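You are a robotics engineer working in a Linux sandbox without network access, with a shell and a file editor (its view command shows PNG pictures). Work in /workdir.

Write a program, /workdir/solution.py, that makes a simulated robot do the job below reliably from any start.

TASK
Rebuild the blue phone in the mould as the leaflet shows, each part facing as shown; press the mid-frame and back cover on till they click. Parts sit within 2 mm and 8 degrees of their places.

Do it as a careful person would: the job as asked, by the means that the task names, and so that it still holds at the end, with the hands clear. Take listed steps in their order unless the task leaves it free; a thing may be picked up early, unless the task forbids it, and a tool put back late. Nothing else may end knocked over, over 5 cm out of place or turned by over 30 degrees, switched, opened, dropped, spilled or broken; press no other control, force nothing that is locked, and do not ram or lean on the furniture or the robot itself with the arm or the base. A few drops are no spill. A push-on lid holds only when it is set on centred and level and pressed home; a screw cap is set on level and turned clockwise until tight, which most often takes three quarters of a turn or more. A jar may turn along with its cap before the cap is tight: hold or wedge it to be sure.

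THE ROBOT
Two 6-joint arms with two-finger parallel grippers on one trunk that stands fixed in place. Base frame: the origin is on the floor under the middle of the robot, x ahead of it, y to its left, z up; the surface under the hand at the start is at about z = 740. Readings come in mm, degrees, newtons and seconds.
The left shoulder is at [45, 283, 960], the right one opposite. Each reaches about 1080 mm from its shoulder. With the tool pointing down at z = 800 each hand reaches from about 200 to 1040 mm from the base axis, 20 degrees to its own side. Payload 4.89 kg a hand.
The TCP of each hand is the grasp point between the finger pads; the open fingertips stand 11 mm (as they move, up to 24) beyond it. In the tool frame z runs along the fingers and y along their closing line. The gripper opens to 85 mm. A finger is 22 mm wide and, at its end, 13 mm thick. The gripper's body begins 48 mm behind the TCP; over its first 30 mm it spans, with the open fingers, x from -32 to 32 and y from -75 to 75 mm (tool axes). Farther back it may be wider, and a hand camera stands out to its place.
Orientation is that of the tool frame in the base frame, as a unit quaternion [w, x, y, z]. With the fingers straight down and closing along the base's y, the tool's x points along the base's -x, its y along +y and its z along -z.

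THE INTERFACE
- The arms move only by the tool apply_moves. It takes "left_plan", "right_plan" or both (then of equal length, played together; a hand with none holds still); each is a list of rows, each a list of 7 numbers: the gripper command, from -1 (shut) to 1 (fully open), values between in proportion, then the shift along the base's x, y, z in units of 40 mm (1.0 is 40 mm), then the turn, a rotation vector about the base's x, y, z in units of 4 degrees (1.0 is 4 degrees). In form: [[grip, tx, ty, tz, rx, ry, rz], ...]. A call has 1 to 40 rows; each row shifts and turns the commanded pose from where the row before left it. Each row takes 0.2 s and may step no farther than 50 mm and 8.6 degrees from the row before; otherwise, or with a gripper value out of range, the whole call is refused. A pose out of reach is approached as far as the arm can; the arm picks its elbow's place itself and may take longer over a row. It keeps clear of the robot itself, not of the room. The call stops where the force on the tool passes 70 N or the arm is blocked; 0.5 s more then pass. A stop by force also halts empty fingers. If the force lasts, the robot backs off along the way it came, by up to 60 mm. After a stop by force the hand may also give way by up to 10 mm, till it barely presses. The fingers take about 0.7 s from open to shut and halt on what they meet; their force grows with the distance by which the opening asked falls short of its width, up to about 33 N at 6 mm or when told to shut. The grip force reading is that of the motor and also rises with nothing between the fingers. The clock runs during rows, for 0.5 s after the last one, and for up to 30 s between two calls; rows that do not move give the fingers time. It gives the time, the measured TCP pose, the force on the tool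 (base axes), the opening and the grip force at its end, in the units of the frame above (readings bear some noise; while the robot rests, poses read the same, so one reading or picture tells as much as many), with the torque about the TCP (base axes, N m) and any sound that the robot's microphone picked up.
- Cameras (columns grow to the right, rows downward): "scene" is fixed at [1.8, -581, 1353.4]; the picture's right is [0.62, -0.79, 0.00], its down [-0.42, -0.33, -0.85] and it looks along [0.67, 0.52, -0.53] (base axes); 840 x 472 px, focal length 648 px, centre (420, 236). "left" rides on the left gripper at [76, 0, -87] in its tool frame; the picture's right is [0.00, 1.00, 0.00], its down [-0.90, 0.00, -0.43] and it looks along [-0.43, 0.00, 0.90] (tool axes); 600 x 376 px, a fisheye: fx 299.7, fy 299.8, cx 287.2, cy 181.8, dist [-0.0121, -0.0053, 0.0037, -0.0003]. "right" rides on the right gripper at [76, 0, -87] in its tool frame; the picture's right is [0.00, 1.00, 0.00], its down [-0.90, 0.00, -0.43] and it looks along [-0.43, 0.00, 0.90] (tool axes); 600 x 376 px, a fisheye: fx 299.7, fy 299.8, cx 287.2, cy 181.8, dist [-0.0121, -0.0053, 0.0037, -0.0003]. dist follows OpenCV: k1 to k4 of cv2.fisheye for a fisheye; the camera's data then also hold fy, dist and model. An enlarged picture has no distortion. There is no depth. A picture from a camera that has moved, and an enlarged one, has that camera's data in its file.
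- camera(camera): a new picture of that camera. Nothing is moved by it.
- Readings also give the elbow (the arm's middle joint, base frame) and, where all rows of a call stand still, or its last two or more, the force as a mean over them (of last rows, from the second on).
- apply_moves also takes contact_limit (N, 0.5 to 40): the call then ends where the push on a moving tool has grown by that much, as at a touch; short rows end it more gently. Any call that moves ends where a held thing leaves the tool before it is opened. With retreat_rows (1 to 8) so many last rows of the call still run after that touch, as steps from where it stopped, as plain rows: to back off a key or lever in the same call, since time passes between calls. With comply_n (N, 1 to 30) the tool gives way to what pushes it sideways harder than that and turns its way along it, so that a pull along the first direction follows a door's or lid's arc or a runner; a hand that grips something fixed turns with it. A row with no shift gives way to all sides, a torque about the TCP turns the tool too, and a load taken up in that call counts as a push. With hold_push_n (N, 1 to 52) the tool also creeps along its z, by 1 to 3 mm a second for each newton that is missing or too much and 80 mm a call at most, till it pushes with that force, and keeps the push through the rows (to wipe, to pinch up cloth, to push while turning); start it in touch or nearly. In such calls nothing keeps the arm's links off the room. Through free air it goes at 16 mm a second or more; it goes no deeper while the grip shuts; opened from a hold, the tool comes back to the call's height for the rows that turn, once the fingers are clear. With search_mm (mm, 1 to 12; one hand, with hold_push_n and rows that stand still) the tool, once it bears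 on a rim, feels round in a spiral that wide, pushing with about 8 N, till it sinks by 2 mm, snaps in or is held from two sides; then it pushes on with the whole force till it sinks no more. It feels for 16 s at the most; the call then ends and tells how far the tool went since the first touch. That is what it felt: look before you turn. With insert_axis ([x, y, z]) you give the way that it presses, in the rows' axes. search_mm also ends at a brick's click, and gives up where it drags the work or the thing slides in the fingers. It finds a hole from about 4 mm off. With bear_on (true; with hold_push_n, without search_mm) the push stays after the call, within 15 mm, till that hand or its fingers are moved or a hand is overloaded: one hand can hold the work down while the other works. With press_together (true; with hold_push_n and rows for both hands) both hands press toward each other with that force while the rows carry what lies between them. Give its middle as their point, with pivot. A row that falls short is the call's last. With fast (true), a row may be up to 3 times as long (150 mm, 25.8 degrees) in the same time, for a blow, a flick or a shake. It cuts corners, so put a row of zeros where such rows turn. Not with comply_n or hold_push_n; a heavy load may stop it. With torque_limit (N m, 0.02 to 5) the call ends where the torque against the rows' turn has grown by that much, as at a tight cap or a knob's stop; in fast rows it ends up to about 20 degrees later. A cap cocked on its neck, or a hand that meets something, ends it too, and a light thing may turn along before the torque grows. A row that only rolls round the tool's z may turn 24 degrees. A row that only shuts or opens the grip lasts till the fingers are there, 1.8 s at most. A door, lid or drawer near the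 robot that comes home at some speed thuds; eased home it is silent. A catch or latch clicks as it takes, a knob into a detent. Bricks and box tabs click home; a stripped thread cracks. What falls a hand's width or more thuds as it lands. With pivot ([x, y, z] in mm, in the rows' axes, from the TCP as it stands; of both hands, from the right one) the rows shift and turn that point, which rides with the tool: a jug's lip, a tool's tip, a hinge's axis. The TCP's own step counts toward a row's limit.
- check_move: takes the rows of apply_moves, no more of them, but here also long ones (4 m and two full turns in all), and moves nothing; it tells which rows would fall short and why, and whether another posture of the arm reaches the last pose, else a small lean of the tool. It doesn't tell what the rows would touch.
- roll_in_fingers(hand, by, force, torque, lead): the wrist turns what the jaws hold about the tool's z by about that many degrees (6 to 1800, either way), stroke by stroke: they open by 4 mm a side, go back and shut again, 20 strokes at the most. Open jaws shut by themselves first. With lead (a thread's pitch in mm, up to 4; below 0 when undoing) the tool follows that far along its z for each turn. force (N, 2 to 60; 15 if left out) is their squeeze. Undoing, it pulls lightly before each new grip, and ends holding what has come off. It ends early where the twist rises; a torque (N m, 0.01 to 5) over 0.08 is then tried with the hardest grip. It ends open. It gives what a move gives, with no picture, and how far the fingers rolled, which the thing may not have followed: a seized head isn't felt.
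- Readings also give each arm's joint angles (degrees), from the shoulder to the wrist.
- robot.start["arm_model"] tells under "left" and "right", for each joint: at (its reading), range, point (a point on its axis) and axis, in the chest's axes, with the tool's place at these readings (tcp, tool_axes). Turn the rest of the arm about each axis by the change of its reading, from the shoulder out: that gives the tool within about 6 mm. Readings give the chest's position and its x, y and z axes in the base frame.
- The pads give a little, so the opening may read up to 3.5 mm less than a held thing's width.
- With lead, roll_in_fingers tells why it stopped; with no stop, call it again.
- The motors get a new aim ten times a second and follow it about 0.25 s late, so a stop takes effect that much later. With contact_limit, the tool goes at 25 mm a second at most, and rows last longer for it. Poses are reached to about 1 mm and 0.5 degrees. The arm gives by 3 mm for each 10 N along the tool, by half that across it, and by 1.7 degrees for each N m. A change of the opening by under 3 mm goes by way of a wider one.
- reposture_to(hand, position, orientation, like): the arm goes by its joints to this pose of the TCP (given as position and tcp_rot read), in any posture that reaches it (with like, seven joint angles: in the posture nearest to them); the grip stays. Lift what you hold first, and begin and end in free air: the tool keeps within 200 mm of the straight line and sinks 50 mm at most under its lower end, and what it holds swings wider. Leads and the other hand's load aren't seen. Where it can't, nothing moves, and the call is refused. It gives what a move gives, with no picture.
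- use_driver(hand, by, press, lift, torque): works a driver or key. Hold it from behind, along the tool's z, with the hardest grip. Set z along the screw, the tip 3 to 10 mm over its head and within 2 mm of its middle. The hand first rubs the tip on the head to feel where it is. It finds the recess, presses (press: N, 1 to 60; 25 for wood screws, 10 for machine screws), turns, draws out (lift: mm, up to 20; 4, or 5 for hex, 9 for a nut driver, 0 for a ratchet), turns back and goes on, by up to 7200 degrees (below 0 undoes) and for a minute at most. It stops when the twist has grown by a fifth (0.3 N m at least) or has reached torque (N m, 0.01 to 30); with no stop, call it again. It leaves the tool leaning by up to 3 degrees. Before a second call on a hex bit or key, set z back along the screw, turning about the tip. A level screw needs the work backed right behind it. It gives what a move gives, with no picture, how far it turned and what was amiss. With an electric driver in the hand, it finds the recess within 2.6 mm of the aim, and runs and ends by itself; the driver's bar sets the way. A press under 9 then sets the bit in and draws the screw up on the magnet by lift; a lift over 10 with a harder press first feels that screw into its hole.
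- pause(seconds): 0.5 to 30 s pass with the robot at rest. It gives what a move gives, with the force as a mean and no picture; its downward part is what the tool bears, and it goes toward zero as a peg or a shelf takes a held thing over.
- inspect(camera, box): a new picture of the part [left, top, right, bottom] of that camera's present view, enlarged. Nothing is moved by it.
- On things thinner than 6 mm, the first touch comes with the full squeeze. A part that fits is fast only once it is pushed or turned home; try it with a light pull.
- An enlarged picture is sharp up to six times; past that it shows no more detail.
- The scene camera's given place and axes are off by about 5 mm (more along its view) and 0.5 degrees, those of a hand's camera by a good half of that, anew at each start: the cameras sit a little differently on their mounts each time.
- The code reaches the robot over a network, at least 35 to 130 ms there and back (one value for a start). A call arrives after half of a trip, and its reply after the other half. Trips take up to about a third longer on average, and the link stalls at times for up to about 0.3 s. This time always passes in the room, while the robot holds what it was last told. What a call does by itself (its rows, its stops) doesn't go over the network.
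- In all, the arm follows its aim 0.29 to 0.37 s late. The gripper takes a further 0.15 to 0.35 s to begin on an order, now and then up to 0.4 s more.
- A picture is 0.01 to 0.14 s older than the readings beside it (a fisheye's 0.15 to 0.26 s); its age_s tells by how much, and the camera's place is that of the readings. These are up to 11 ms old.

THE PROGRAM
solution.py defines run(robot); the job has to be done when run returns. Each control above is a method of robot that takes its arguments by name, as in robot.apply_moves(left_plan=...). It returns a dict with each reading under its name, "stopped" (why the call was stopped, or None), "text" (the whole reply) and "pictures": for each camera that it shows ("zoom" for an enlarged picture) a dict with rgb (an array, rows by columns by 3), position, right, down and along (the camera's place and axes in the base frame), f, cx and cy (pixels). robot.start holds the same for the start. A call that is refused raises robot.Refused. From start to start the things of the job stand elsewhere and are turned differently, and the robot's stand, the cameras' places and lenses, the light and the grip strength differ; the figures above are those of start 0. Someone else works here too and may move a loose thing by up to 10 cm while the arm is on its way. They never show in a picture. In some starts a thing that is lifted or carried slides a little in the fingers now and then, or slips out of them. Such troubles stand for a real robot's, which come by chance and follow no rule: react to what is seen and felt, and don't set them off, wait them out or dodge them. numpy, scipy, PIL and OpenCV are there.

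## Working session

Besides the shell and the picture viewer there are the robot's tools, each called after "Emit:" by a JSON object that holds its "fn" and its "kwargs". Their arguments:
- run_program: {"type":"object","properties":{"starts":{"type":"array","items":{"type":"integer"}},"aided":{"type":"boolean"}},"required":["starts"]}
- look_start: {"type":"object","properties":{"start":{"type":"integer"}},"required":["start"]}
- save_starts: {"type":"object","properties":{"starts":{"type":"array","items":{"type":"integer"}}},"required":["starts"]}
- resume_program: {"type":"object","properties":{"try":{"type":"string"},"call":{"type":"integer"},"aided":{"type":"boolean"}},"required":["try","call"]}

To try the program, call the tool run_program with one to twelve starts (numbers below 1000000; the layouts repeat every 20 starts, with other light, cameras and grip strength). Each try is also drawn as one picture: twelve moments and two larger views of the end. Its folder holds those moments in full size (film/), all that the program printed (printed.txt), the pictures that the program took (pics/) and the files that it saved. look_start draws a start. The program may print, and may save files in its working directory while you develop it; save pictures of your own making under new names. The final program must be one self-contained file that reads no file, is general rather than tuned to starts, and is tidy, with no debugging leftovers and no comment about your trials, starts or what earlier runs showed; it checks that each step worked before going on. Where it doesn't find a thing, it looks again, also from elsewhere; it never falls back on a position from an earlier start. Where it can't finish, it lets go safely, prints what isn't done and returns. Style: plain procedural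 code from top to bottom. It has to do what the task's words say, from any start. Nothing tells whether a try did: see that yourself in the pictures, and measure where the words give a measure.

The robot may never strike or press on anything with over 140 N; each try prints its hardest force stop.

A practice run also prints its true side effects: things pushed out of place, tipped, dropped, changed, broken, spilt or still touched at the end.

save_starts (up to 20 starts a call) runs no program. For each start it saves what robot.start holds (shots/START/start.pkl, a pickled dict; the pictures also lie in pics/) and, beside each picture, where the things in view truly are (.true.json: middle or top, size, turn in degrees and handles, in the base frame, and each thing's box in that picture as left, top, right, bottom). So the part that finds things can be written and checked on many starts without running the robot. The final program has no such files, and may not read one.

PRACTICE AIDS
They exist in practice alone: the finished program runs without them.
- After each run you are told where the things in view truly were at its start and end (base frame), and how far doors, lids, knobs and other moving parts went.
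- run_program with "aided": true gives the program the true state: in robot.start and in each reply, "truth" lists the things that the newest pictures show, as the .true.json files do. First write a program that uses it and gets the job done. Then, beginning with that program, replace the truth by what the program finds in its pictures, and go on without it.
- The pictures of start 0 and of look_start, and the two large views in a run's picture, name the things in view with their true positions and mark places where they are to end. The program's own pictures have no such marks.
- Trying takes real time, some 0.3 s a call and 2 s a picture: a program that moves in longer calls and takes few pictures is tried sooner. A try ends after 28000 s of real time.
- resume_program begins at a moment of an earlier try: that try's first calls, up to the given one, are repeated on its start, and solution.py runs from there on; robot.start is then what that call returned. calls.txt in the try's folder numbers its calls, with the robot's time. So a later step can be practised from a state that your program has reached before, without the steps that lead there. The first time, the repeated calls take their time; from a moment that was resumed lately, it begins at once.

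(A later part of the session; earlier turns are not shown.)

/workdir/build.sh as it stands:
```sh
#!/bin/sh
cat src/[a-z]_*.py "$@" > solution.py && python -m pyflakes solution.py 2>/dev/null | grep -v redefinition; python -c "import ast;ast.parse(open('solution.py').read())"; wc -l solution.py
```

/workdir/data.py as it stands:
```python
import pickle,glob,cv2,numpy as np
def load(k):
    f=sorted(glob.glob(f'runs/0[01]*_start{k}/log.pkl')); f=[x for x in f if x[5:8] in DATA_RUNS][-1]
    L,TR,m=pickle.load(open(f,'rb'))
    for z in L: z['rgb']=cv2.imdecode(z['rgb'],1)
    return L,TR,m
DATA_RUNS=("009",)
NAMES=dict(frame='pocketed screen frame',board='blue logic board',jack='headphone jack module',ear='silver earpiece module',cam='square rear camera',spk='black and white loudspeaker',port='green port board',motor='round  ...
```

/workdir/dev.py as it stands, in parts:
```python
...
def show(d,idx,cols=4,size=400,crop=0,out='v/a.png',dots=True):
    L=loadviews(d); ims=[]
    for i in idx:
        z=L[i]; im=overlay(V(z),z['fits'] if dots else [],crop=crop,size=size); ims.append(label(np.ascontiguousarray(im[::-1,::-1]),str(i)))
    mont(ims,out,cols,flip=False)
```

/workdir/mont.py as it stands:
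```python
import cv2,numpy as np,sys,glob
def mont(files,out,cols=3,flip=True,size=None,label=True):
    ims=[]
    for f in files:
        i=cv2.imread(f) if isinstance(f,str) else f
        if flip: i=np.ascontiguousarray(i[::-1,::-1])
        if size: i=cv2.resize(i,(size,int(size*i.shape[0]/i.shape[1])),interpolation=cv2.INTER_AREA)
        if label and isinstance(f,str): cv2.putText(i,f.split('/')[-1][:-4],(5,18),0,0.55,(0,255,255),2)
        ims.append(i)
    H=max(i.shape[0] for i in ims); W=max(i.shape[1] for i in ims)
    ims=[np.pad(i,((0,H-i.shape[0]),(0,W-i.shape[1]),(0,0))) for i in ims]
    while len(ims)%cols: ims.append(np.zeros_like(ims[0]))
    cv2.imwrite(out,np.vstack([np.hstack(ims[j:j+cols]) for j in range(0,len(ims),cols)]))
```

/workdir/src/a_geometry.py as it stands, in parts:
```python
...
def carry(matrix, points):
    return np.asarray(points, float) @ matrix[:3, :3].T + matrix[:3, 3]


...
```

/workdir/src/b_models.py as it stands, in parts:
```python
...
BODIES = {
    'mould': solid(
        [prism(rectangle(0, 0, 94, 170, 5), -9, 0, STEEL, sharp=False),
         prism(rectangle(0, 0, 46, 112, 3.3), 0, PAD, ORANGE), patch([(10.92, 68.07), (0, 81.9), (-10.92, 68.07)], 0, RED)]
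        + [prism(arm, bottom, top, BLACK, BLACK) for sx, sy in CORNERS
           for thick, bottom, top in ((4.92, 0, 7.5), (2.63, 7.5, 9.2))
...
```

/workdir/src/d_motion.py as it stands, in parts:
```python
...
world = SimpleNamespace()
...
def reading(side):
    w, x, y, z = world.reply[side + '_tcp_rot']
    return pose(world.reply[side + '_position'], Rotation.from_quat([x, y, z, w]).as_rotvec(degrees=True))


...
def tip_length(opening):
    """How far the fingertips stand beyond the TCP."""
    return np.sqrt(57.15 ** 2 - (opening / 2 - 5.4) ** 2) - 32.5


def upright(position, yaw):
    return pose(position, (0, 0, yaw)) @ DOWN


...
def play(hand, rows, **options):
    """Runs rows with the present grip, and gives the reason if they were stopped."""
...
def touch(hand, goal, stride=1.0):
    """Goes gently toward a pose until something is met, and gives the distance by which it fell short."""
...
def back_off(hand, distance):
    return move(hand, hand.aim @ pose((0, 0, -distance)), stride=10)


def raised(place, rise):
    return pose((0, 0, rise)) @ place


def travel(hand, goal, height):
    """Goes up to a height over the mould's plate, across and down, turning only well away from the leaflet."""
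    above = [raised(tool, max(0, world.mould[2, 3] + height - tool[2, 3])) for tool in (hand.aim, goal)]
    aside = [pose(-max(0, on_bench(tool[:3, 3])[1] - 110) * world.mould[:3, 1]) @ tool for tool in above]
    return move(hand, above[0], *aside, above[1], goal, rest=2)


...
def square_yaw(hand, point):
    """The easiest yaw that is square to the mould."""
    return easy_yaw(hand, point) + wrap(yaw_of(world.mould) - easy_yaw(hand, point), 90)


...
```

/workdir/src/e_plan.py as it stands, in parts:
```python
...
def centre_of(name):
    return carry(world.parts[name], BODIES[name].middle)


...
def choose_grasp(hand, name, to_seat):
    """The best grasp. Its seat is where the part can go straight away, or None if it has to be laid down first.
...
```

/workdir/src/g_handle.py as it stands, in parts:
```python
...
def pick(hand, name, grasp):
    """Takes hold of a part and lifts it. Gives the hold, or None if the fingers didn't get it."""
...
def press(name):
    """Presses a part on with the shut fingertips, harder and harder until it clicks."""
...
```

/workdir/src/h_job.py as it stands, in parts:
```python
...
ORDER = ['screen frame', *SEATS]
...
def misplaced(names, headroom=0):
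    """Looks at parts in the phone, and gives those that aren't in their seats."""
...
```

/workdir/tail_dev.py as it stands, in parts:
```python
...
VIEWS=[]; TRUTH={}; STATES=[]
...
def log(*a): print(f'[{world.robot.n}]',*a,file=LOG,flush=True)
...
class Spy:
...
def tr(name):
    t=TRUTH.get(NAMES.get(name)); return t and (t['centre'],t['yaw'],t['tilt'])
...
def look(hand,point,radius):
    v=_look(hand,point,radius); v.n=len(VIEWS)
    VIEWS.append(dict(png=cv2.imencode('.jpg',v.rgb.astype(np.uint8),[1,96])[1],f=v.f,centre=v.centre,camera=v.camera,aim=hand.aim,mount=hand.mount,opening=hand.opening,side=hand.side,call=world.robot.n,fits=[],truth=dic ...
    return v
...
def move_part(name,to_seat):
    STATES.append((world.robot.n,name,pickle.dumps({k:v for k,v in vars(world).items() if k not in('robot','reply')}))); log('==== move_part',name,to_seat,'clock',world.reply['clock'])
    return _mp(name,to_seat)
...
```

```bash
cd /workdir && cut -c1-200 runs/013_start4/log.txt | sed -n 12,80p; cat runs/013_start4/printed.txt | tail -3
```

```text
[37] sightings back cover 40 [[635.0, -88.0, 752.0], [375.0, 153.0, 746.0], [375.0, 186.0, 745.0]]
[41]   recognise v 17 back cover s0.78 c0.69 [635.38 -87.9  750.36] yaw 68.1 tilt 5.4 ([635.0, -88.0, 750.0], 68.0, 5)
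[41] find back cover [635.38 -87.9  750.36] yaw 68.1 tilt 5.4 ([635.0, -88.0, 750.0], 68.0, 5) cpu 7
[41] sightings mid-frame 40 [[501.0, 222.0, 751.0], [393.0, 295.0, 742.0], [394.0, -301.0, 744.0]]
[45]   recognise v 19 mid-frame s0.79 c0.91 [493.71 223.7  752.23] yaw 100.1 tilt 7.0 ([494.0, 224.0, 753.0], 101.0, 7)
[45] find mid-frame [493.71 223.7  752.23] yaw 100.1 tilt 7.0 ([494.0, 224.0, 753.0], 101.0, 7) cpu 11
[45] sightings screen frame 40 [[400.0, -93.0, 740.0], [374.0, 197.0, 744.0], [374.0, -207.0, 747.0]]
[49]   recognise v 21 screen frame s0.92 c0.88 [398.55 -90.91 741.71] yaw -14.2 tilt 0.2 ([399.0, -92.0, 743.0], -14.0, 0)
[49] find screen frame [398.54 -90.93 742.03] yaw -14.2 tilt 0.0 ([399.0, -92.0, 743.0], -14.0, 0) cpu 16
[49] sightings battery 40 [[652.0, 172.0, 754.0], [696.0, 160.0, 745.0], [496.0, -394.0, 744.0]]
[53]   recognise v 23 battery s0.87 c0.87 [652.31 172.36 750.88] yaw -108.5 tilt 0.3 ([652.0, 173.0, 753.0], -109.0, 0)
[53] find battery [652.31 172.36 750.88] yaw -108.5 tilt 0.3 ([652.0, 173.0, 753.0], -109.0, 0) cpu 21
[53] sightings logic board 40 [[424.0, -276.0, 743.0], [441.0, -286.0, 746.0], [624.0, -40.0, 748.0]]
[58]   recognise v 25 logic board s0.81 c0.80 [ 422.77 -275.95  741.33] yaw 152.2 tilt 0.7 ([423.0, -275.0, 742.0], 153.0, 0)
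[58] find logic board [ 422.62 -275.71  741.95] yaw 152.2 tilt 0.0 ([423.0, -275.0, 742.0], 153.0, 0) cpu 26
[58] sightings port board 40 [[417.0, 32.0, 742.0], [427.0, 42.0, 744.0], [685.0, 178.0, 745.0]]
[62]   recognise v 27 port board s0.86 c0.60 [417.88  31.88 741.55] yaw -140.9 tilt 0.1 ([417.0, 33.0, 742.0], -141.0, 0)
[62] find port board [417.89  31.79 741.87] yaw -140.9 tilt 0.0 ([417.0, 33.0, 742.0], -141.0, 0) cpu 33
[62] sightings speaker 40 [[709.0, -177.0, 743.0], [429.0, -50.0, 747.0], [360.0, -317.0, 745.0]]
[66]   recognise v 29 speaker s0.88 c0.97 [ 708.44 -178.32  743.76] yaw -63.6 tilt 0.3 ([710.0, -177.0, 742.0], 117.0, 0)
[66] find speaker [ 708.58 -178.48  742.23] yaw -63.6 tilt 0.0 ([710.0, -177.0, 742.0], 117.0, 0) cpu 41
[66] sightings camera 40 [[514.0, -165.0, 752.0], [603.0, 17.0, 743.0], [604.0, -17.0, 743.0]]
[70]   recognise v 31 camera s0.79 c0.59 [ 518.04 -165.98  745.93] yaw -65.8 tilt 1.6 ([517.0, -165.0, 746.0], -65.0, 0)
[70]   recognise v 31 camera s0.79 c0.59 [ 518.05 -165.97  745.91] yaw -65.9 tilt 1.6 ([517.0, -165.0, 746.0], -65.0, 0)
[70] find camera [ 518.09 -165.71  745.63] yaw -65.6 tilt 0.0 ([517.0, -165.0, 746.0], -65.0, 0) cpu 55
[70] sightings earpiece 40 [[407.0, -211.0, 740.0], [605.0, -17.0, 736.0], [478.0, 17.0, 749.0]]
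[74]   recognise v 33 earpiece s0.78 c0.93 [ 404.39 -211.98  742.07] yaw 27.3 tilt 0.8 ([405.0, -210.0, 742.0], -153.0, 0)
[74] find earpiece [ 404.47 -212.04  742.01] yaw 27.3 tilt 0.0 ([405.0, -210.0, 742.0], -153.0, 0) cpu 65
[74] sightings jack 40 [[619.0, -223.0, 742.0], [482.0, -21.0, 749.0], [489.0, 27.0, 752.0]]
[78]   recognise v 35 jack s0.80 c0.75 [ 617.76 -225.5   746.52] yaw 114.0 tilt 0.8 ([618.0, -224.0, 745.0], 114.0, 0)
[78] find jack [ 617.83 -225.3   745.12] yaw 114.1 tilt 0.0 ([618.0, -224.0, 745.0], 114.0, 0) cpu 74
[78] sightings motor 40 [[557.0, -195.0, 738.0], [619.0, 2.0, 744.0]]
[82]   recognise v 37 motor s0.82 c0.75 [ 554.53 -198.1   745.91] yaw 110.1 tilt 1.8 ([556.0, -197.0, 745.0], -1.0, 0)
[82] find motor [ 554.73 -198.3   744.76] yaw 109.9 tilt 0.0 ([556.0, -197.0, 745.0], -1.0, 0) cpu 88
[82] ==== move_part back cover False clock 231.2
[82] choose_grasp right back cover ({'width': 58.4, 'pitch': 0.0, 'slide': 0.0, 'rise': 4.7, 'bite': 3.7, 'length': 19.0, 'grounded': 1.0, 'cramp': 0.0, 'leaflet': 0.0, 'flush': 0.0, 'cost': 0.5}, 'IN
[84] touch short 0.0
[85]     approach v 39 back cover s0.82 c0.69 [ 0.93  1.5   3.14  0.14  0.11 -0.26] ([635.0, -88.0, 750.0], 68.0, 5)
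[87] touch short 0.0
[87] approach True
[89]     watch v 40 back cover s0.79 c0.59 [-0.2  -0.87 -1.13 -1.03 -2.42 -0.6 ] 
[91]     watch v 41 back cover s0.82 c0.56 [ 0.01 -0.02  0.02  0.02  0.09  0.04] 
[91] pick back cover (True, array([ 0.76, -0.37, -3.36,  1.01, -2.63, 89.45])) 55.400000000000034 58.9 18.2
[92]    stop travel lay_down stopped in row 19 (right hand): the held thing left the tool; the commanded pose is now the measured one [-0.3, -0.2, 0.0]
[92] lay_down back cover [ 115.07 -116.53   30.7 ] False
[98]   recognise v 42 back cover s0.73 c0.48 [ 416.98 -115.86  750.76] yaw 179.2 tilt 1.6 ([417.0, -114.0, 749.0], 179.0, 2)
[98]   recognise v 42 back cover s0.73 c0.48 [ 416.98 -115.86  750.76] yaw 179.2 tilt 1.6 ([417.0, -114.0, 749.0], 179.0, 2)
[98] find back cover [ 416.98 -115.86  750.76] yaw 179.2 tilt 1.6 ([417.0, -114.0, 749.0], 179.0, 2) cpu 93
[100]    stop touch g stopped in row 11 (right hand): the force on the tool changed by as much as was asked; the commanded pose now  [-0.1, 0.0, 0.2]
[100] touch short 4.9
[101]     gauge_fingertips v 44 mould s0.98 c0.89 [-0.07  0.3   1.37  0.1   0.03 -0.18] 
[103]    stop touch g stopped in row 8 (right hand): the force on the tool changed by as much as was asked; the commanded pose now l [0.1, 0.5, -0.2]
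[103] touch short 4.5
[104]     gauge_fingertips v 45 mould s0.98 c0.90 [ 0.5  -0.64  1.05  0.1  -0.01 -0.17] 
[106]    stop touch g stopped in row 7 (right hand): the force on the tool changed by as much as was asked; the commanded pose now l [0.4, 0.4, 0.1]
[106] touch short 5.3
[107]     gauge_fingertips v 46 mould s0.97 c0.90 [-0.02  0.54  1.75  0.11  0.05 -0.17] 
[108] gauge_fingertips right [ 75.88   0.03 -89.47 -19.85 -20.44  88.36]
[111]    stop touch g stopped in row 12 (left hand): the force on the tool changed by as much as was asked; the commanded pose now l [-0.5, 0.3, 1.5]
[111] touch short 4.8
[112]     gauge_fingertips v 47 mould s0.95 c0.88 [-0.11  0.59 -0.18  0.02 -0.2   0.2 ] 
[114]    stop touch g stopped in row 8 (left hand): the force on the tool changed by as much as was asked; the commanded pose now li [-0.1, 1.3, 1.0]
[114] touch short 4.8
[115]     gauge_fingertips v 48 mould s0.95 c0.86 [-0.14  0.84 -0.13  0.01 -0.24  0.2 ] 
[117]    stop touch g stopped in row 8 (left hand): the force on the tool changed by as much as was asked; the commanded pose now li [0.2, 1.1, 0.1]
[117] touch short 4.9
[118]     gauge_fingertips v 49 mould s0.96 c0.87 [ 0.61  0.72 -0.08  0.01 -0.22  0.21] 
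[119] gauge_fingertips left [ 76.76   2.36 -85.57 -19.81 -19.98  88.37]
[119] ==== move_part screen frame True clock 295.3
Stopped: the screen frame was not found. Not done: screen frame, logic board, camera, earpiece, jack, motor, port board, speaker, battery, mid-frame, back cover
calls 222 views 95 cpu 193
```

View /workdir/runs/013_start4/film.png

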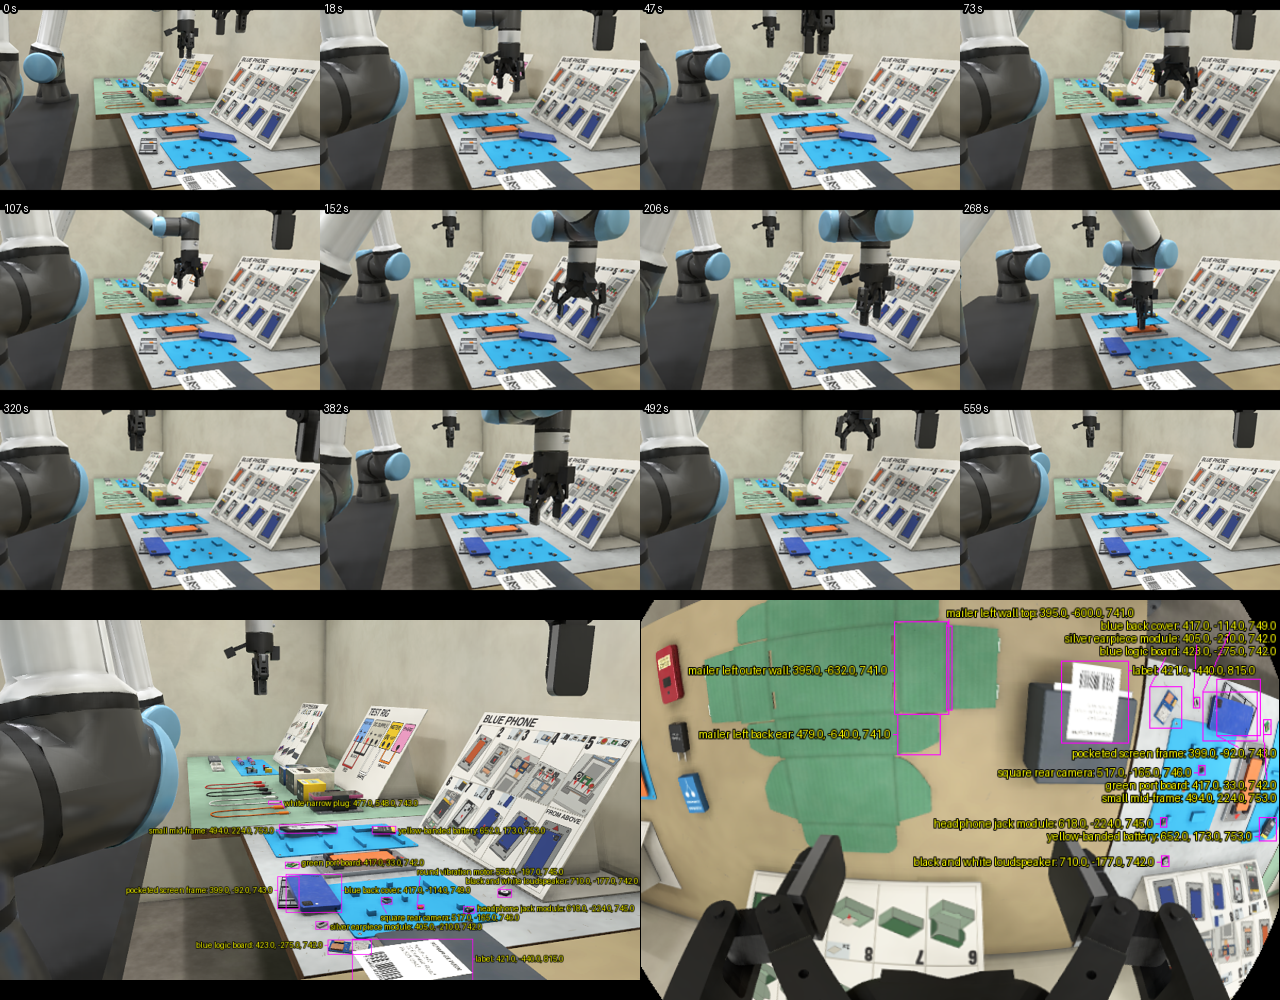

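```bash
cd /workdir; cut -c1-200 runs/013_start4/log.txt | sed -n 81,120p; tail -8 runs/013_start0/log.txt | cut -c1-200; ls runs/013_start0 | head -20; tail -3 runs/013_start0/calls.txt | cut -c1-200
```

```text
[119] choose_grasp left screen frame ({'width': 56.0, 'pitch': 45.0, 'slide': 43.9, 'rise': 9.0, 'bite': 2.8, 'length': 8.5, 'grounded': 0.0, 'cramp': 0.2, 'leaflet': 0.0, 'flush': 0.0, 'cost': 21.1},
[121]    stop touch g stopped in row 7 (left hand): the force on the tool changed by as much as was asked; the commanded pose now li [-0.1, 0.7, 1.0]
[121] touch short 2.7
[121] approach False
[122] pick screen frame None 61.00000000000006 60.4 0.1
[126]   recognise v 50 screen frame s0.13 c0.14 [ 371.99 -104.43  754.74] yaw 166.3 tilt 56.1 ([399.0, -92.0, 743.0], -14.0, 0)
[126]   recognise v 50 screen frame s0.16 c0.09 [ 371.74 -107.16  753.89] yaw 16.9 tilt 83.3 ([399.0, -92.0, 743.0], -14.0, 0)
[128] sightings screen frame 180 []
[145] sightings screen frame 180 [[608.0, 318.0, 747.0], [554.0, -323.0, 745.0], [603.0, -324.0, 747.0]]
[150]   recognise v 61 screen frame s0.50 c0.11 [595.14 312.81 761.62] yaw 91.7 tilt 67.2 ([399.0, -92.0, 743.0], -14.0, 0)
[150]   recognise v 61 screen frame s0.48 c0.10 [587.39 322.48 745.89] yaw 88.6 tilt 68.5 ([399.0, -92.0, 743.0], -14.0, 0)
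[155]   recognise v 63 screen frame s0.43 c0.15 [ 578.86 -319.24  748.22] yaw 89.8 tilt 67.3 ([399.0, -92.0, 743.0], -14.0, 0)
[155]   recognise v 63 screen frame s0.41 c0.18 [ 543.6  -321.09  743.24] yaw 68.9 tilt 67.6 ([399.0, -92.0, 743.0], -14.0, 0)
[159]   recognise v 65 screen frame s0.49 c0.13 [ 598.12 -320.99  747.59] yaw 89.8 tilt 67.3 ([399.0, -92.0, 743.0], -14.0, 0)
[159]   recognise v 65 screen frame s0.40 c0.13 [ 573.76 -323.71  741.35] yaw 60.1 tilt 68.7 ([399.0, -92.0, 743.0], -14.0, 0)
[177] sightings screen frame 180 [[621.0, -325.0, 751.0], [726.0, -328.0, 763.0], [660.0, -327.0, 761.0]]
[181]   recognise v 75 screen frame s0.49 c0.14 [ 621.03 -320.29  743.74] yaw -89.3 tilt 68.2 ([399.0, -92.0, 743.0], -14.0, 0)
[181]   recognise v 75 screen frame s0.39 c0.17 [ 587.17 -321.4   737.81] yaw -154.6 tilt 68.5 ([399.0, -92.0, 743.0], -14.0, 0)
[185]   recognise v 77 screen frame s0.50 c0.17 [ 706.89 -319.07  752.48] yaw -90.5 tilt 69.4 ([399.0, -92.0, 743.0], -14.0, 0)
[185]   recognise v 77 screen frame s0.41 c0.13 [ 709.39 -324.16  743.04] yaw -120.1 tilt 110.1 ([399.0, -92.0, 743.0], -14.0, 0)
[189]   recognise v 79 screen frame s0.26 c0.35 [ 665.79 -317.14  770.01] yaw -90.4 tilt 67.8 ([399.0, -92.0, 743.0], -14.0, 0)
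[189]   recognise v 79 screen frame s0.40 c0.20 [ 627.2  -321.61  742.98] yaw 101.6 tilt 69.6 ([399.0, -92.0, 743.0], -14.0, 0)
[207] sightings screen frame 180 [[651.0, 325.0, 752.0], [574.0, -317.0, 752.0], [546.0, -314.0, 758.0]]
[212]   recognise v 89 screen frame s0.49 c0.15 [642.56 323.53 745.19] yaw -88.8 tilt 68.1 ([399.0, -92.0, 743.0], -14.0, 0)
[212]   recognise v 89 screen frame s0.44 c0.14 [621.65 324.52 748.64] yaw -95.0 tilt 68.3 ([399.0, -92.0, 743.0], -14.0, 0)
[217]   recognise v 91 screen frame s0.49 c0.08 [ 554.69 -320.17  745.86] yaw -89.6 tilt 66.5 ([399.0, -92.0, 743.0], -14.0, 0)
[217]   recognise v 91 screen frame s0.22 c0.37 [ 565.27 -321.44  753.84] yaw 15.2 tilt 66.7 ([399.0, -92.0, 743.0], -14.0, 0)
[221]   recognise v 93 screen frame s0.49 c0.16 [ 523.35 -322.87  737.99] yaw 165.7 tilt 71.9 ([399.0, -92.0, 743.0], -14.0, 0)
[221]   recognise v 93 screen frame s0.48 c0.08 [ 551.19 -320.94  743.96] yaw -85.7 tilt 66.5 ([399.0, -92.0, 743.0], -14.0, 0)
[446] misplaced []
[448]    stop touch g stopped in row 13 (left hand): the force on the tool changed by as much as was asked; the commanded pose now l [-0.2, 0.0, 1.6]
[448] touch short 4.5
[449] HEARD snap
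[450] press True
[454]     misplaced v 178 back cover s0.74 c0.72 [-0.13  0.26  0.01  0.25 -0.3   0.3 ] ([590.0, 0.0, 763.0], -90.0, 0)
[454]       dev misplaced back cover side 0.61 h -0.39..0.42 [-0.13  0.26  0.01  0.25 -0.3   0.3 ]
[454] misplaced []
calls.txt
film
film.png
log.txt
pics
printed.txt
solution.py
states.pkl
views.pkl
453 831.4 s apply_moves
454 831.5 s inspect
455 835.8 s apply_moves
```

```bash
cd /workdir && cat > tail_res.py <<'E'


def resume(robot,run_dir,call):
    st=[s for s in pickle.load(open(f'/workdir/runs/{run_dir}/states.pkl','rb')) if s[0]==call][-1]
    vars(world).update(pickle.loads(st[2])); world.robot=Spy(robot); world.robot.n=call
    world.reply=world.robot.pause(seconds=.5)
def dump():
    pickle.dump(VIEWS,open('views.pkl','wb')); pickle.dump(STATES,open('states.pkl','wb'))
E
cat > x1.py <<'E'
def extra(name):
    hand=world.hand
    for x,y in [(0,0),(0,45),(0,-45),(15,48),(-15,48),(15,-48),(-15,-48)]:
        top=carry(world.parts[name],(x,y,BODIES[name].size[2]))
        tool=raised(upright(top,square_yaw(hand,top)),tip_length(0)); hand.asked=0
        travel(hand,raised(tool,8),60); s=touch(hand,raised(tool,-4))
        for f in (15,30,40):
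            play(hand,[[0]*6]*6,hold_push_n=f); log('push',name,x,y,f,world.reply[hand.side+'_wrist_force'],world.reply[hand.side+'_position'])
        hand.aim=reading(hand.side); back_off(hand,20)
    misplaced([name])
def run(robot):
    resume(robot,'013_start0',423)
    try:
        extra('mid-frame')
        name='back cover'; move_part(name,True); world.placed.append(name); misplaced([name],5); press(name); misplaced([name]); extra(name)
        hand=world.hand; g=choose_grasp(hand,name,False); hold=pick(hand,name,g)
        look(hand,centre_of(name),80); log([ (n,tr(n)) for n in ORDER])
    finally: dump()
E
./build.sh tail_dev.py tail_res.py x1.py
python - <<'E'
import json,glob
for s in range(20):
    T={}
    for f in glob.glob(f'/workdir/shots/{s}/pics/*.true.json'):
        d=json.load(open(f)); d=d.get('things',d) if isinstance(d,dict) else d
        for t in d: T[t['name']]=t
    print(s,[(n.split()[-1] if 'module' not in n else n.split()[-2],t['tilt'],t['centre']) for n,t in T.items() if t.get('tilt',0)>12 and 'leaf' not in n and 'mailer' not in n and 'label' not in n and 'card' not in n])
E
```

```text
1349 solution.py
0 [('board', 32, [532.0, -53.0, 748.0]), ('plug', 90, [527.0, 418.0, 743.0]), ('plug', 90, [527.0, 482.0, 744.0])]
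1 [('jack', 16, [425.0, 173.0, 744.0]), ('battery', 14, [581.0, 92.0, 750.0]), ('plug', 90, [427.0, 518.0, 743.0]), ('plug', 90, [427.0, 582.0, 744.0])]
2 [('board', 25, [630.0, 1.0, 751.0]), ('plug', 90, [527.0, 468.0, 743.0]), ('plug', 90, [527.0, 532.0, 744.0]), ('plug', 90, [527.0, 598.0, 743.0])]
3 [('plug', 90, [477.0, 418.0, 743.0]), ('plug', 90, [477.0, 482.0, 744.0]), ('plug', 90, [477.0, 548.0, 743.0])]
4 [('plug', 90, [477.0, 418.0, 743.0]), ('plug', 90, [477.0, 482.0, 744.0])]
5 [('plug', 90, [477.0, 468.0, 743.0]), ('plug', 90, [477.0, 532.0, 744.0])]
6 [('battery', 26, [712.0, 87.0, 752.0])]
7 [('plug', 90, [427.0, 518.0, 743.0]), ('plug', 90, [427.0, 582.0, 744.0])]
8 [('board', 26, [484.0, -182.0, 749.0]), ('plug', 90, [427.0, 468.0, 743.0])]
9 [('board', 15, [487.0, -169.0, 752.0]), ('battery', 18, [600.0, 79.0, 749.0]), ('plug', 90, [427.0, 418.0, 743.0]), ('plug', 90, [427.0, 482.0, 744.0])]
10 [('battery', 15, [401.0, 131.0, 748.0]), ('plug', 90, [477.0, 318.0, 743.0]), ('plug', 90, [477.0, 382.0, 744.0]), ('plug', 90, [477.0, 448.0, 743.0])]
11 [('plug', 90, [477.0, 368.0, 743.0]), ('plug', 90, [477.0, 432.0, 744.0])]
12 [('plug', 90, [427.0, 418.0, 743.0]), ('plug', 90, [427.0, 482.0, 744.0])]
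13 [('board', 15, [391.0, 56.0, 751.0]), ('motor', 90, [568.0, -315.0, 745.0]), ('plug', 90, [427.0, 368.0, 743.0]), ('plug', 90, [427.0, 432.0, 744.0])]
14 [('plug', 90, [427.0, 368.0, 743.0]), ('plug', 90, [427.0, 432.0, 744.0])]
15 [('battery', 16, [437.0, 202.0, 751.0]), ('plug', 90, [477.0, 368.0, 743.0]), ('plug', 90, [477.0, 432.0, 744.0])]
16 [('board', 29, [581.0, -94.0, 748.0]), ('plug', 90, [427.0, 368.0, 743.0]), ('plug', 90, [427.0, 432.0, 744.0])]
17 [('battery', 19, [377.0, -3.0, 752.0]), ('plug', 90, [427.0, 318.0, 743.0])]
18 [('plug', 90, [427.0, 418.0, 743.0]), ('plug', 90, [427.0, 482.0, 744.0])]
19 [('jack', 58, [454.0, 103.0, 749.0]), ('battery', 17, [631.0, 171.0, 749.0]), ('plug', 90, [427.0, 418.0, 743.0]), ('plug', 90, [427.0, 482.0, 744.0])]
```

Emit:
{"fn": "resume_program", "kwargs": {"try": "013_start0", "call": 423, "aided": true}}

```text
start 0: the program ran to its end; ended at 1031 s after 131 calls; force stops 0; side effects: none; picture: runs/014_start0/film.png
truly, at the start (base frame, mm): pocketed screen frame middle [700.0, 294.0, 745.0], turned 162.0 degrees; blue logic board middle [532.0, -53.0, 748.0], turned 0.0 degrees; headphone jack module middle [468.0, -280.0, 742.0], turned 58.0 degrees; silver earpiece module middle [591.0, 70.0, 742.0], turned 90.0 degrees; square rear camera middle [682.0, -152.0, 746.0], turned 133.0 degrees; black and white loudspeaker middle [445.0, -71.0, 742.0], turned 173.0 degrees; green port board middle [437.0, 14.0, 742.0], turned 116.0 degrees; round vibration motor middle [519.0, 56.0, 742.0], turned 88.0 degrees; yellow-banded battery middle [611.0, -62.0, 749.0], turned -117.0 degrees; small mid-frame middle [579.0, 273.0, 749.0], turned -157.0 degrees; blue back cover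 middle [698.0, 85.0, 750.0], turned -158.0 degrees; orange narrow plug middle [527.0, 418.0, 743.0], turned -90.0 degrees; label middle [471.0, -440.0, 815.0], turned -90.0 degrees; label feeder middle [511.0, -440.0, 777.0], turned -90.0 degrees; orange wide plug middle [527.0, 482.0, 744.0], turned -90.0 degrees; orange test lead middle [421.0, 450.0, 742.0]
truly, at the end (base frame, mm): pocketed screen frame middle [590.0, 0.0, 759.0], turned -90.0 degrees; blue logic board middle [618.0, 0.0, 761.0], turned -90.0 degrees; headphone jack module middle [639.0, 20.0, 761.0], turned -90.0 degrees; silver earpiece module middle [642.0, 0.0, 761.0], turned -90.0 degrees; square rear camera middle [640.0, -19.0, 762.0], turned -90.0 degrees; black and white loudspeaker middle [445.0, -71.0, 742.0], turned 173.0 degrees; green port board middle [436.0, -38.0, 742.0], turned 116.0 degrees; round vibration motor middle [539.0, -20.0, 761.0], turned 22.0 degrees; yellow-banded battery middle [578.0, 0.0, 761.0], turned -90.0 degrees; small mid-frame middle [591.0, -1.0, 762.0], turned -90.0 degrees; blue back cover middle [591.0, -1.0, 763.0], turned -90.0 degrees; label middle [471.0, -440.0, 815.0], turned -90.0 degrees; leaflet middle [886.0, -17.0, 873.0], turned -94.0 degrees; mailer left wall top middle [445.0, -600.0, 741.0], turned to 0.0 degrees (shut 90.0, open 0.0); mailer left inner wall middle [445.0, -568.0, 741.0], turned to 0.0 degrees (shut 90.0, open 0.0); mailer left outer wall middle [445.0, -632.0, 741.0], turned to -0.0 degrees (shut 90.0, open 0.0)
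truly, parts that move: mailer left wall top turns from 90 (shut) to 0 (open) degrees: 0 at the start, 0 to 0 on the way, 0 at the end; mailer left outer wall turns from 90 (shut) to 0 (open) degrees: -0 at the start, -0 to -0 on the way, -0 at the end; mailer left inner wall turns from 90 (shut) to 0 (open) degrees: 0 at the start, 0 to 0 on the way, 0 at the end; mailer left back ear turns from 90 (shut) to 0 (open) degrees: 0 at the start, 0 to 0 on the way, 0 at the end
```

```bash
cd /workdir; grep -v "stop touch\|watch v\|bring_to_seat v\|dev bring" runs/014_start0/log.txt | cut -c1-260
```

```text
[426] touch short 3.8
[427] push mid-frame 0 0 15 [-4.3, 2.9, 16.2] [589.1, -2.4, 788.6]
[428] push mid-frame 0 0 30 [-7.6, 5.2, 29.6] [589.1, -2.4, 788.4]
[429] push mid-frame 0 0 40 [-9.8, 6.8, 40.4] [589.1, -2.4, 788.4]
[432] touch short 3.7
[433] push mid-frame 0 45 15 [-2.2, 1.8, 16.5] [633.7, -3.4, 788.1]
[434] push mid-frame 0 45 30 [-6.9, 6.1, 30.8] [633.7, -3.4, 787.9]
[435] push mid-frame 0 45 40 [-10.2, 5.7, 39.1] [634.5, -2.2, 788.5]
[438] touch short 4.2
[439] push mid-frame 0 -45 15 [-3.6, 2.9, 16.7] [544.7, -1.8, 788.4]
[440] push mid-frame 0 -45 30 [-6.6, 4.7, 29.2] [545.6, -1.7, 787.5]
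[441] push mid-frame 0 -45 40 [-9.6, 7.4, 42.2] [545.6, -1.8, 787.4]
[444] touch short 5.0
[445] push mid-frame 15 48 15 [-3.9, 1.6, 14.4] [638.3, -15.0, 789.4]
[446] push mid-frame 15 48 30 [-9.0, 5.3, 31.1] [638.3, -15.1, 789.2]
[447] push mid-frame 15 48 40 [-9.7, 6.3, 39.9] [637.7, -15.1, 788.6]
[450] touch short 2.6
[451] push mid-frame -15 48 15 [-2.9, 2.6, 15.6] [636.9, 13.8, 787.0]
[452] push mid-frame -15 48 30 [-7.8, 3.9, 31.0] [637.0, 13.8, 786.8]
[453] push mid-frame -15 48 40 [-11.2, 6.6, 41.2] [637.2, 12.3, 788.3]
[456] touch short 5.1
[457] push mid-frame 15 -48 15 [-3.7, 2.3, 16.3] [543.7, -14.9, 789.3]
[458] push mid-frame 15 -48 30 [-7.3, 5.5, 28.8] [542.8, -14.9, 788.2]
[459] push mid-frame 15 -48 40 [-9.9, 6.6, 40.8] [542.8, -14.9, 788.1]
[462] touch short 4.0
[463] push mid-frame -15 -48 15 [-3.4, 2.2, 13.6] [543.9, 13.9, 788.3]
[464] push mid-frame -15 -48 30 [-6.9, 5.1, 30.4] [543.2, 13.5, 787.5]
[465] push mid-frame -15 -48 40 [-11.6, 6.5, 42.2] [543.2, 13.5, 787.4]
[470]     misplaced v 0 mid-frame s0.76 c0.95 [-0.04 -0.1   0.72 -0.1   0.05 -0.08] ([590.0, 0.0, 762.0], -90.0, 0)
[470]       dev misplaced mid-frame side 0.18 h 0.59..0.85 [-0.04 -0.1   0.72 -0.1   0.05 -0.08]
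[470] misplaced []
[470] ==== move_part back cover True clock 872.3
[470] choose_grasp left back cover ({'width': 58.4, 'pitch': 0.0, 'slide': 0.0, 'rise': 2.2, 'bite': 6.2, 'length': 19.0, 'grounded': 0.0, 'cramp': 0.0, 'leaflet': 0.0, 'flush': 0.0, 'cost': 5.2}, 'direct', 'wrist -51 lean 7')
[472] touch short 0.0
[473]     approach v 2 back cover s0.70 c0.29 [-0.41 -0.15 -0.84  0.26 -0.85 -0.1 ] ([698.0, 85.0, 750.0], -158.0, 7)
[475] touch short 0.0
[475] approach True
[479] pick back cover (True, array([ -0.17,   0.15,  -2.78,  -0.32,  -0.22, -90.09])) 55.40000000000032 59.7 19.0
[485] bring_to_seat back cover True True True height 3.3
[491]     misplaced v 8 back cover s0.77 c0.71 [-0.43  0.17  1.12  0.24 -0.34 -0.26] ([590.0, 0.0, 764.0], -90.0, 0)
[491]       dev misplaced back cover side 0.80 h 0.70..1.54 [-0.43  0.17  1.12  0.24 -0.34 -0.26]
[491] misplaced []
[493] touch short 2.7
[494] HEARD snap
[495] press True
[499]     misplaced v 10 back cover s0.77 c0.72 [-0.31  0.15 -0.05  0.24 -0.35 -0.11] ([590.0, 0.0, 763.0], -90.0, 0)
[499]       dev misplaced back cover side 0.51 h -0.48..0.38 [-0.31  0.15 -0.05  0.24 -0.35 -0.11]
[499] misplaced []
[501] touch short 2.9
[502] push back cover 0 0 15 [-4.2, 2.5, 15.8] [590.1, -0.0, 789.7]
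[503] push back cover 0 0 30 [-10.3, 5.7, 34.2] [591.0, -0.2, 789.1]
[504] push back cover 0 0 40 [-9.9, 6.2, 40.7] [591.1, -0.2, 789.1]
[507] touch short 3.3
[508] HEARD pop
[508] push back cover 0 45 15 [-2.4, 1.9, 14.9] [635.5, -2.3, 790.7]
[509] push back cover 0 45 30 [-6.3, 3.7, 30.0] [635.7, -2.5, 790.4]
[510] push back cover 0 45 40 [-7.8, 4.2, 40.3] [635.8, -2.5, 790.3]
[513] touch short 3.1
[514] push back cover 0 -45 15 [-3.1, 2.8, 16.6] [545.5, -2.5, 789.4]
[515] push back cover 0 -45 30 [-6.7, 4.5, 29.8] [545.6, -2.6, 789.2]
[516] push back cover 0 -45 40 [-7.0, 5.2, 38.7] [545.6, -2.6, 789.0]
[519] touch short 2.1
[520] push back cover 15 48 15 [-4.1, 2.9, 15.0] [639.1, -14.9, 789.4]
[521] push back cover 15 48 30 [-8.5, 4.9, 30.4] [639.2, -15.0, 789.1]
[522] push back cover 15 48 40 [-10.8, 6.5, 40.2] [639.4, -15.1, 789.0]
[525] touch short 4.6
[526] push back cover -15 48 15 [-2.4, 1.1, 16.1] [637.1, 14.8, 790.2]
[527] push back cover -15 48 30 [-6.8, 3.8, 31.2] [637.3, 14.7, 789.9]
[528] push back cover -15 48 40 [-8.6, 4.0, 39.6] [637.4, 14.6, 789.8]
[531] touch short 4.2
[532] push back cover 15 -48 15 [-2.8, 3.0, 16.0] [542.4, -16.4, 789.7]
[533] push back cover 15 -48 30 [-6.6, 3.4, 31.2] [542.7, -16.5, 789.4]
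[534] push back cover 15 -48 40 [-8.6, 5.1, 41.1] [542.9, -16.6, 789.3]
[537] touch short 1.5
[538] push back cover -15 -48 15 [-2.8, 1.4, 15.8] [541.8, 14.8, 790.1]
[539] push back cover -15 -48 30 [-4.4, 2.7, 29.5] [541.8, 14.7, 789.8]
[540] push back cover -15 -48 40 [-8.0, 4.0, 39.2] [541.7, 14.6, 789.6]
[545]     misplaced v 12 back cover s0.74 c0.72 [-0.37  0.15 -0.12  0.29 -0.47 -0.02] ([590.0, 0.0, 763.0], -90.0, 0)
[545]       dev misplaced back cover side 0.47 h -0.66..0.42 [-0.37  0.15 -0.12  0.29 -0.47 -0.02]
[545] misplaced []
[545] choose_grasp left back cover ({'width': 58.4, 'pitch': 0.0, 'slide': 0.0, 'rise': 5.7, 'bite': 2.7, 'length': 19.0, 'grounded': 0.0, 'cramp': 0.0, 'leaflet': 0.0, 'flush': 0.0, 'cost': 2.3}, 'INDIRECT', 'wrist 27 lean 0')
[547] touch short 0.0
[548]     approach v 14 back cover s0.80 c0.46 [-0.4  -0.69 -0.94  0.57 -0.9   0.24] ([590.0, 0.0, 763.0], -90.0, 0)
[550] touch short 0.0
[550] approach True
[553] pick back cover None 63.400000000000006 63.1 0.0
[554] [('screen frame', ([590.0, 0.0, 759.0], -90.0, 0)), ('logic board', ([618.0, 0.0, 761.0], -90.0, 0)), ('camera', ([640.0, -19.0, 762.0], -90.0, 0)), ('earpiece', ([642.0, 0.0, 761.0], -90.0, 0)), ('jack', ([639.0, 20.0, 761.0], -90.0, 0)), ('motor', ([53
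```

```bash
cd /workdir && grep -n -i "snap\|pop\|push\|press" runs/012*/printed.txt | cut -c1-220 | head -50; cat exp3.py | head -60; python - <<'E'
from dev import *
show('014_start0',[10,11,12,13,14,15],3,500,dots=False)
E
```

```text
78:press (0, 0) 10.5 10 8.7 [-2.9, 1.7, 10.9] ["left joints allow a turn about the tool's z of: [200.0, -140.0]", 'heard: snap'] ['stopped', 'text', 'clock', "left joints allow a turn about the tool's z of", 'heard', 'tr
79:press (0, 0) 10.5 20 8.5 [-5.1, 3.2, 20.4] ["left joints allow a turn about the tool's z of: [200.0, -140.0]"] 
80:press (0, 0) 10.5 30 8.4 [-7.3, 5.1, 29.3] ["left joints allow a turn about the tool's z of: [200.0, -140.0]"] 
81:press (0, 0) 10.5 40 8.3 [-9.7, 5.4, 38.2] ["left joints allow a turn about the tool's z of: [200.0, -140.0]"] 
82:press (0, 45) 9.5 10 9.0 [-2.6, 0.9, 10.9] ["left joints allow a turn about the tool's z of: [200.0, -150.0]"] ['stopped', 'text', 'clock', "left joints allow a turn about the tool's z of", 'truth', 'pictures']
83:press (0, 45) 9.5 20 9.3 [-3.2, 2.2, 19.8] ["left joints allow a turn about the tool's z of: [200.0, -150.0]"] 
84:press (0, 45) 9.5 30 9.1 [-5.5, 2.5, 30.4] ["left joints allow a turn about the tool's z of: [200.0, -150.0]"] 
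85:press (0, 45) 9.5 40 9.0 [-4.4, 5.8, 40.0] ["left joints allow a turn about the tool's z of: [200.0, -150.0]"] 
86:press (0, -45) 10.1 10 8.7 [-2.5, 1.6, 9.5] ["left joints allow a turn about the tool's z of: [200.0, -140.0]"] ['stopped', 'text', 'clock', "left joints allow a turn about the tool's z of", 'truth', 'pictures']
87:press (0, -45) 10.1 20 8.5 [-3.4, 0.4, 18.9] ["left joints allow a turn about the tool's z of: [200.0, -140.0]"] 
88:press (0, -45) 10.1 30 8.2 [-8.3, 5.1, 30.0] ["left joints allow a turn about the tool's z of: [200.0, -140.0]", 'heard: snap'] 
89:press (0, -45) 10.1 40 7.9 [-8.4, 4.4, 39.5] ["left joints allow a turn about the tool's z of: [200.0, -140.0]"] 
106:press (0, 0) 9.2 10 8.3 [-0.4, -0.7, 11.2] ["left joints allow a turn about the tool's z of: [200.0, -140.0]", 'heard: snap'] ['stopped', 'text', 'clock', "left joints allow a turn about the tool's z of", 'heard', 't
107:press (0, 0) 9.2 20 8.2 [-0.5, 1.7, 19.1] ["left joints allow a turn about the tool's z of: [200.0, -140.0]"] 
108:press (0, 0) 9.2 30 5.2 [-3.5, 4.2, 30.0] ["left joints allow a turn about the tool's z of: [200.0, -140.0]"] 
109:press (0, 0) 9.2 40 5.1 [-4.8, 5.4, 40.4] ["left joints allow a turn about the tool's z of: [200.0, -140.0]"] 
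110:press (0, 45) 8.9 10 8.0 [-1.4, -1.2, 10.5] ["left joints allow a turn about the tool's z of: [200.0, -150.0]"] ['stopped', 'text', 'clock', "left joints allow a turn about the tool's z of", 'truth', 'pictures']
111:press (0, 45) 8.9 20 7.7 [-2.5, 0.7, 20.8] ["left joints allow a turn about the tool's z of: [200.0, -150.0]"] 
112:press (0, 45) 8.9 30 7.6 [-6.2, 2.8, 31.5] ["left joints allow a turn about the tool's z of: [200.0, -150.0]"] 
113:press (0, 45) 8.9 40 7.5 [-8.3, 3.7, 40.8] ["left joints allow a turn about the tool's z of: [200.0, -150.0]"] 
114:press (0, -45) 6.5 10 6.0 [-2.0, 0.7, 8.7] ["left joints allow a turn about the tool's z of: [200.0, -140.0]"] ['stopped', 'text', 'clock', "left joints allow a turn about the tool's z of", 'truth', 'pictures']
115:press (0, -45) 6.5 20 5.7 [-4.9, 3.2, 21.7] ["left joints allow a turn about the tool's z of: [200.0, -140.0]"] 
116:press (0, -45) 6.5 30 5.6 [-7.9, 5.0, 30.2] ["left joints allow a turn about the tool's z of: [200.0, -140.0]"] 
117:press (0, -45) 6.5 40 5.5 [-7.8, 4.0, 39.8] ["left joints allow a turn about the tool's z of: [200.0, -140.0]"] 
def pick2(h,name,axis=None):
    P=locate(h,name); b=BODIES[name]
    if is_small(name): P=pose(P[:3,3],(0,0,yaw_of(P))); P[2,3]-=clearance(height_map({}),P[:3,3])
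    world.parts[name]=P
    gs=grasps(name,height_map(others(name)),square_frames(name,P))
    def cost(g):
        end=wrist_turn(h,MOULD@inv(P)@g.pose); c=max(abs(wrist_turn(h,g.pose)),abs(end))
        return g.rise*2+abs(g.slide)*.1+g.cramp+g.leaflet*.1+c/100+(c>165)*100+(100*(abs((inv(P)@g.pose)[axis,1])<.7) if axis is not None else 0)
    g=min(gs,key=cost); print('  grasp',{k:round(float(v),1) for k,v in vars(g).items() if k!='pose'})
    w=g.width; G=tool_at(g.pose,w); h.asked=w+2*GAP
    move(h,at(G,h.aim[2,3]),G@pose((0,0,-12)),rest=2)
    v=look(h,carry(P,b.middle),b.radius+8); r=fit([v],name,P,spread([1,1,.3],.5),2); keep(v,name,r.pose); d=r.pose[:3,3]-P[:3,3]; print('  pre',v.n,d,h.opening)
    G=pose(d*.6)@G; move(h,G@pose((0,0,-5)))
    t=touch(h,5+(2.5 if is_small(name) and g.rise==0 else 0)); print('  touch',t,(inv(G)@h.aim)[:3,3])
    set_opening(h,w-3); print('  closed',h.opening,world.reply['left_finger_force'],world.reply['left_wrist_force'])
    H=inv(h.aim)@P; H=inhand(h,name,H,spread(1.5,3))
    move(h,up(h.aim,30),stride=15); H=inhand(h,name,H,spread(1.5,3)); return H
def press(h,P,spots):
    h.asked=0
    for s in spots:
        G=upright(carry(P,(*s,9+24.6+6)),yaw_of(h.aim)); move(h,at(G,h.aim[2,3]),G); t=touch(h,16); z=h.aim[2,3]-24.6-P[2,3]
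        for f in (10,20,30,40):
            play(h,[[0]*6]*6,hold_push_n=f); tx=world.reply['text']; print('press',s,round(z,1),f,round(world.reply['left_position'][2]-24.6-P[2,3],1),world.reply['left_wrist_force'],[l for l in tx.split('\n') if not l.startswith(('left_','right_','chest','clock'))],[k for k in world.reply if not k.startswith(('left_','right_','chest'))] if f==10 else '')
            if 'click' in tx: break
        h.aim=reading('left'); move(h,up(h.aim,20))
def run(robot):
    global MOULD
    boot(robot); h=new_hand('left'); h.mount=pose_of(np.array([82.153,-0.693,-90.572,-19.9455,-19.8736,88.2199]))
    world.mould=MOULD=M=pose((590.3,0,749),(0,0,-90)); F=M@pose((0,0,7))
    world.parts={'screen frame':F}; placed=[]
    for n in ('logic board','jack','speaker','port board'): world.parts[n]=F@pose(SEAT[n]); placed.append((n,pose(SEAT[n])))
    try:
        for name,axis in (('camera',None),('earpiece',None),('motor',None),('battery',None)):
            H=pick2(h,name,axis); place(h,name,H,'screen frame',F,SEAT[name],5,placed); placed.append((name,pose(SEAT[name]))); world.parts[name]=F@pose(SEAT[name])
        H=pick2(h,'mid-frame',0); P=place(h,'mid-frame',H,'screen frame',F,(0,0,2.5),7,placed); world.parts['mid-frame']=P; print('mid rel',six_of(inv(F)@P))
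        press(h,F,[(0,0),(0,45),(0,-45)]); P=locate(h,'mid-frame'); print('mid rel',six_of(inv(F)@P))
        H=pick2(h,'back cover',0); Q=place(h,'back cover',H,'mid-frame',P,(0,0,0),9,[]); print('cover rel',six_of(inv(F)@Q))
        press(h,F@pose((0,0,3)),[(0,0),(0,45),(0,-45)]); P=locate(h,'back cover'); print('cover rel',six_of(inv(F)@P))
    finally: dump()
```

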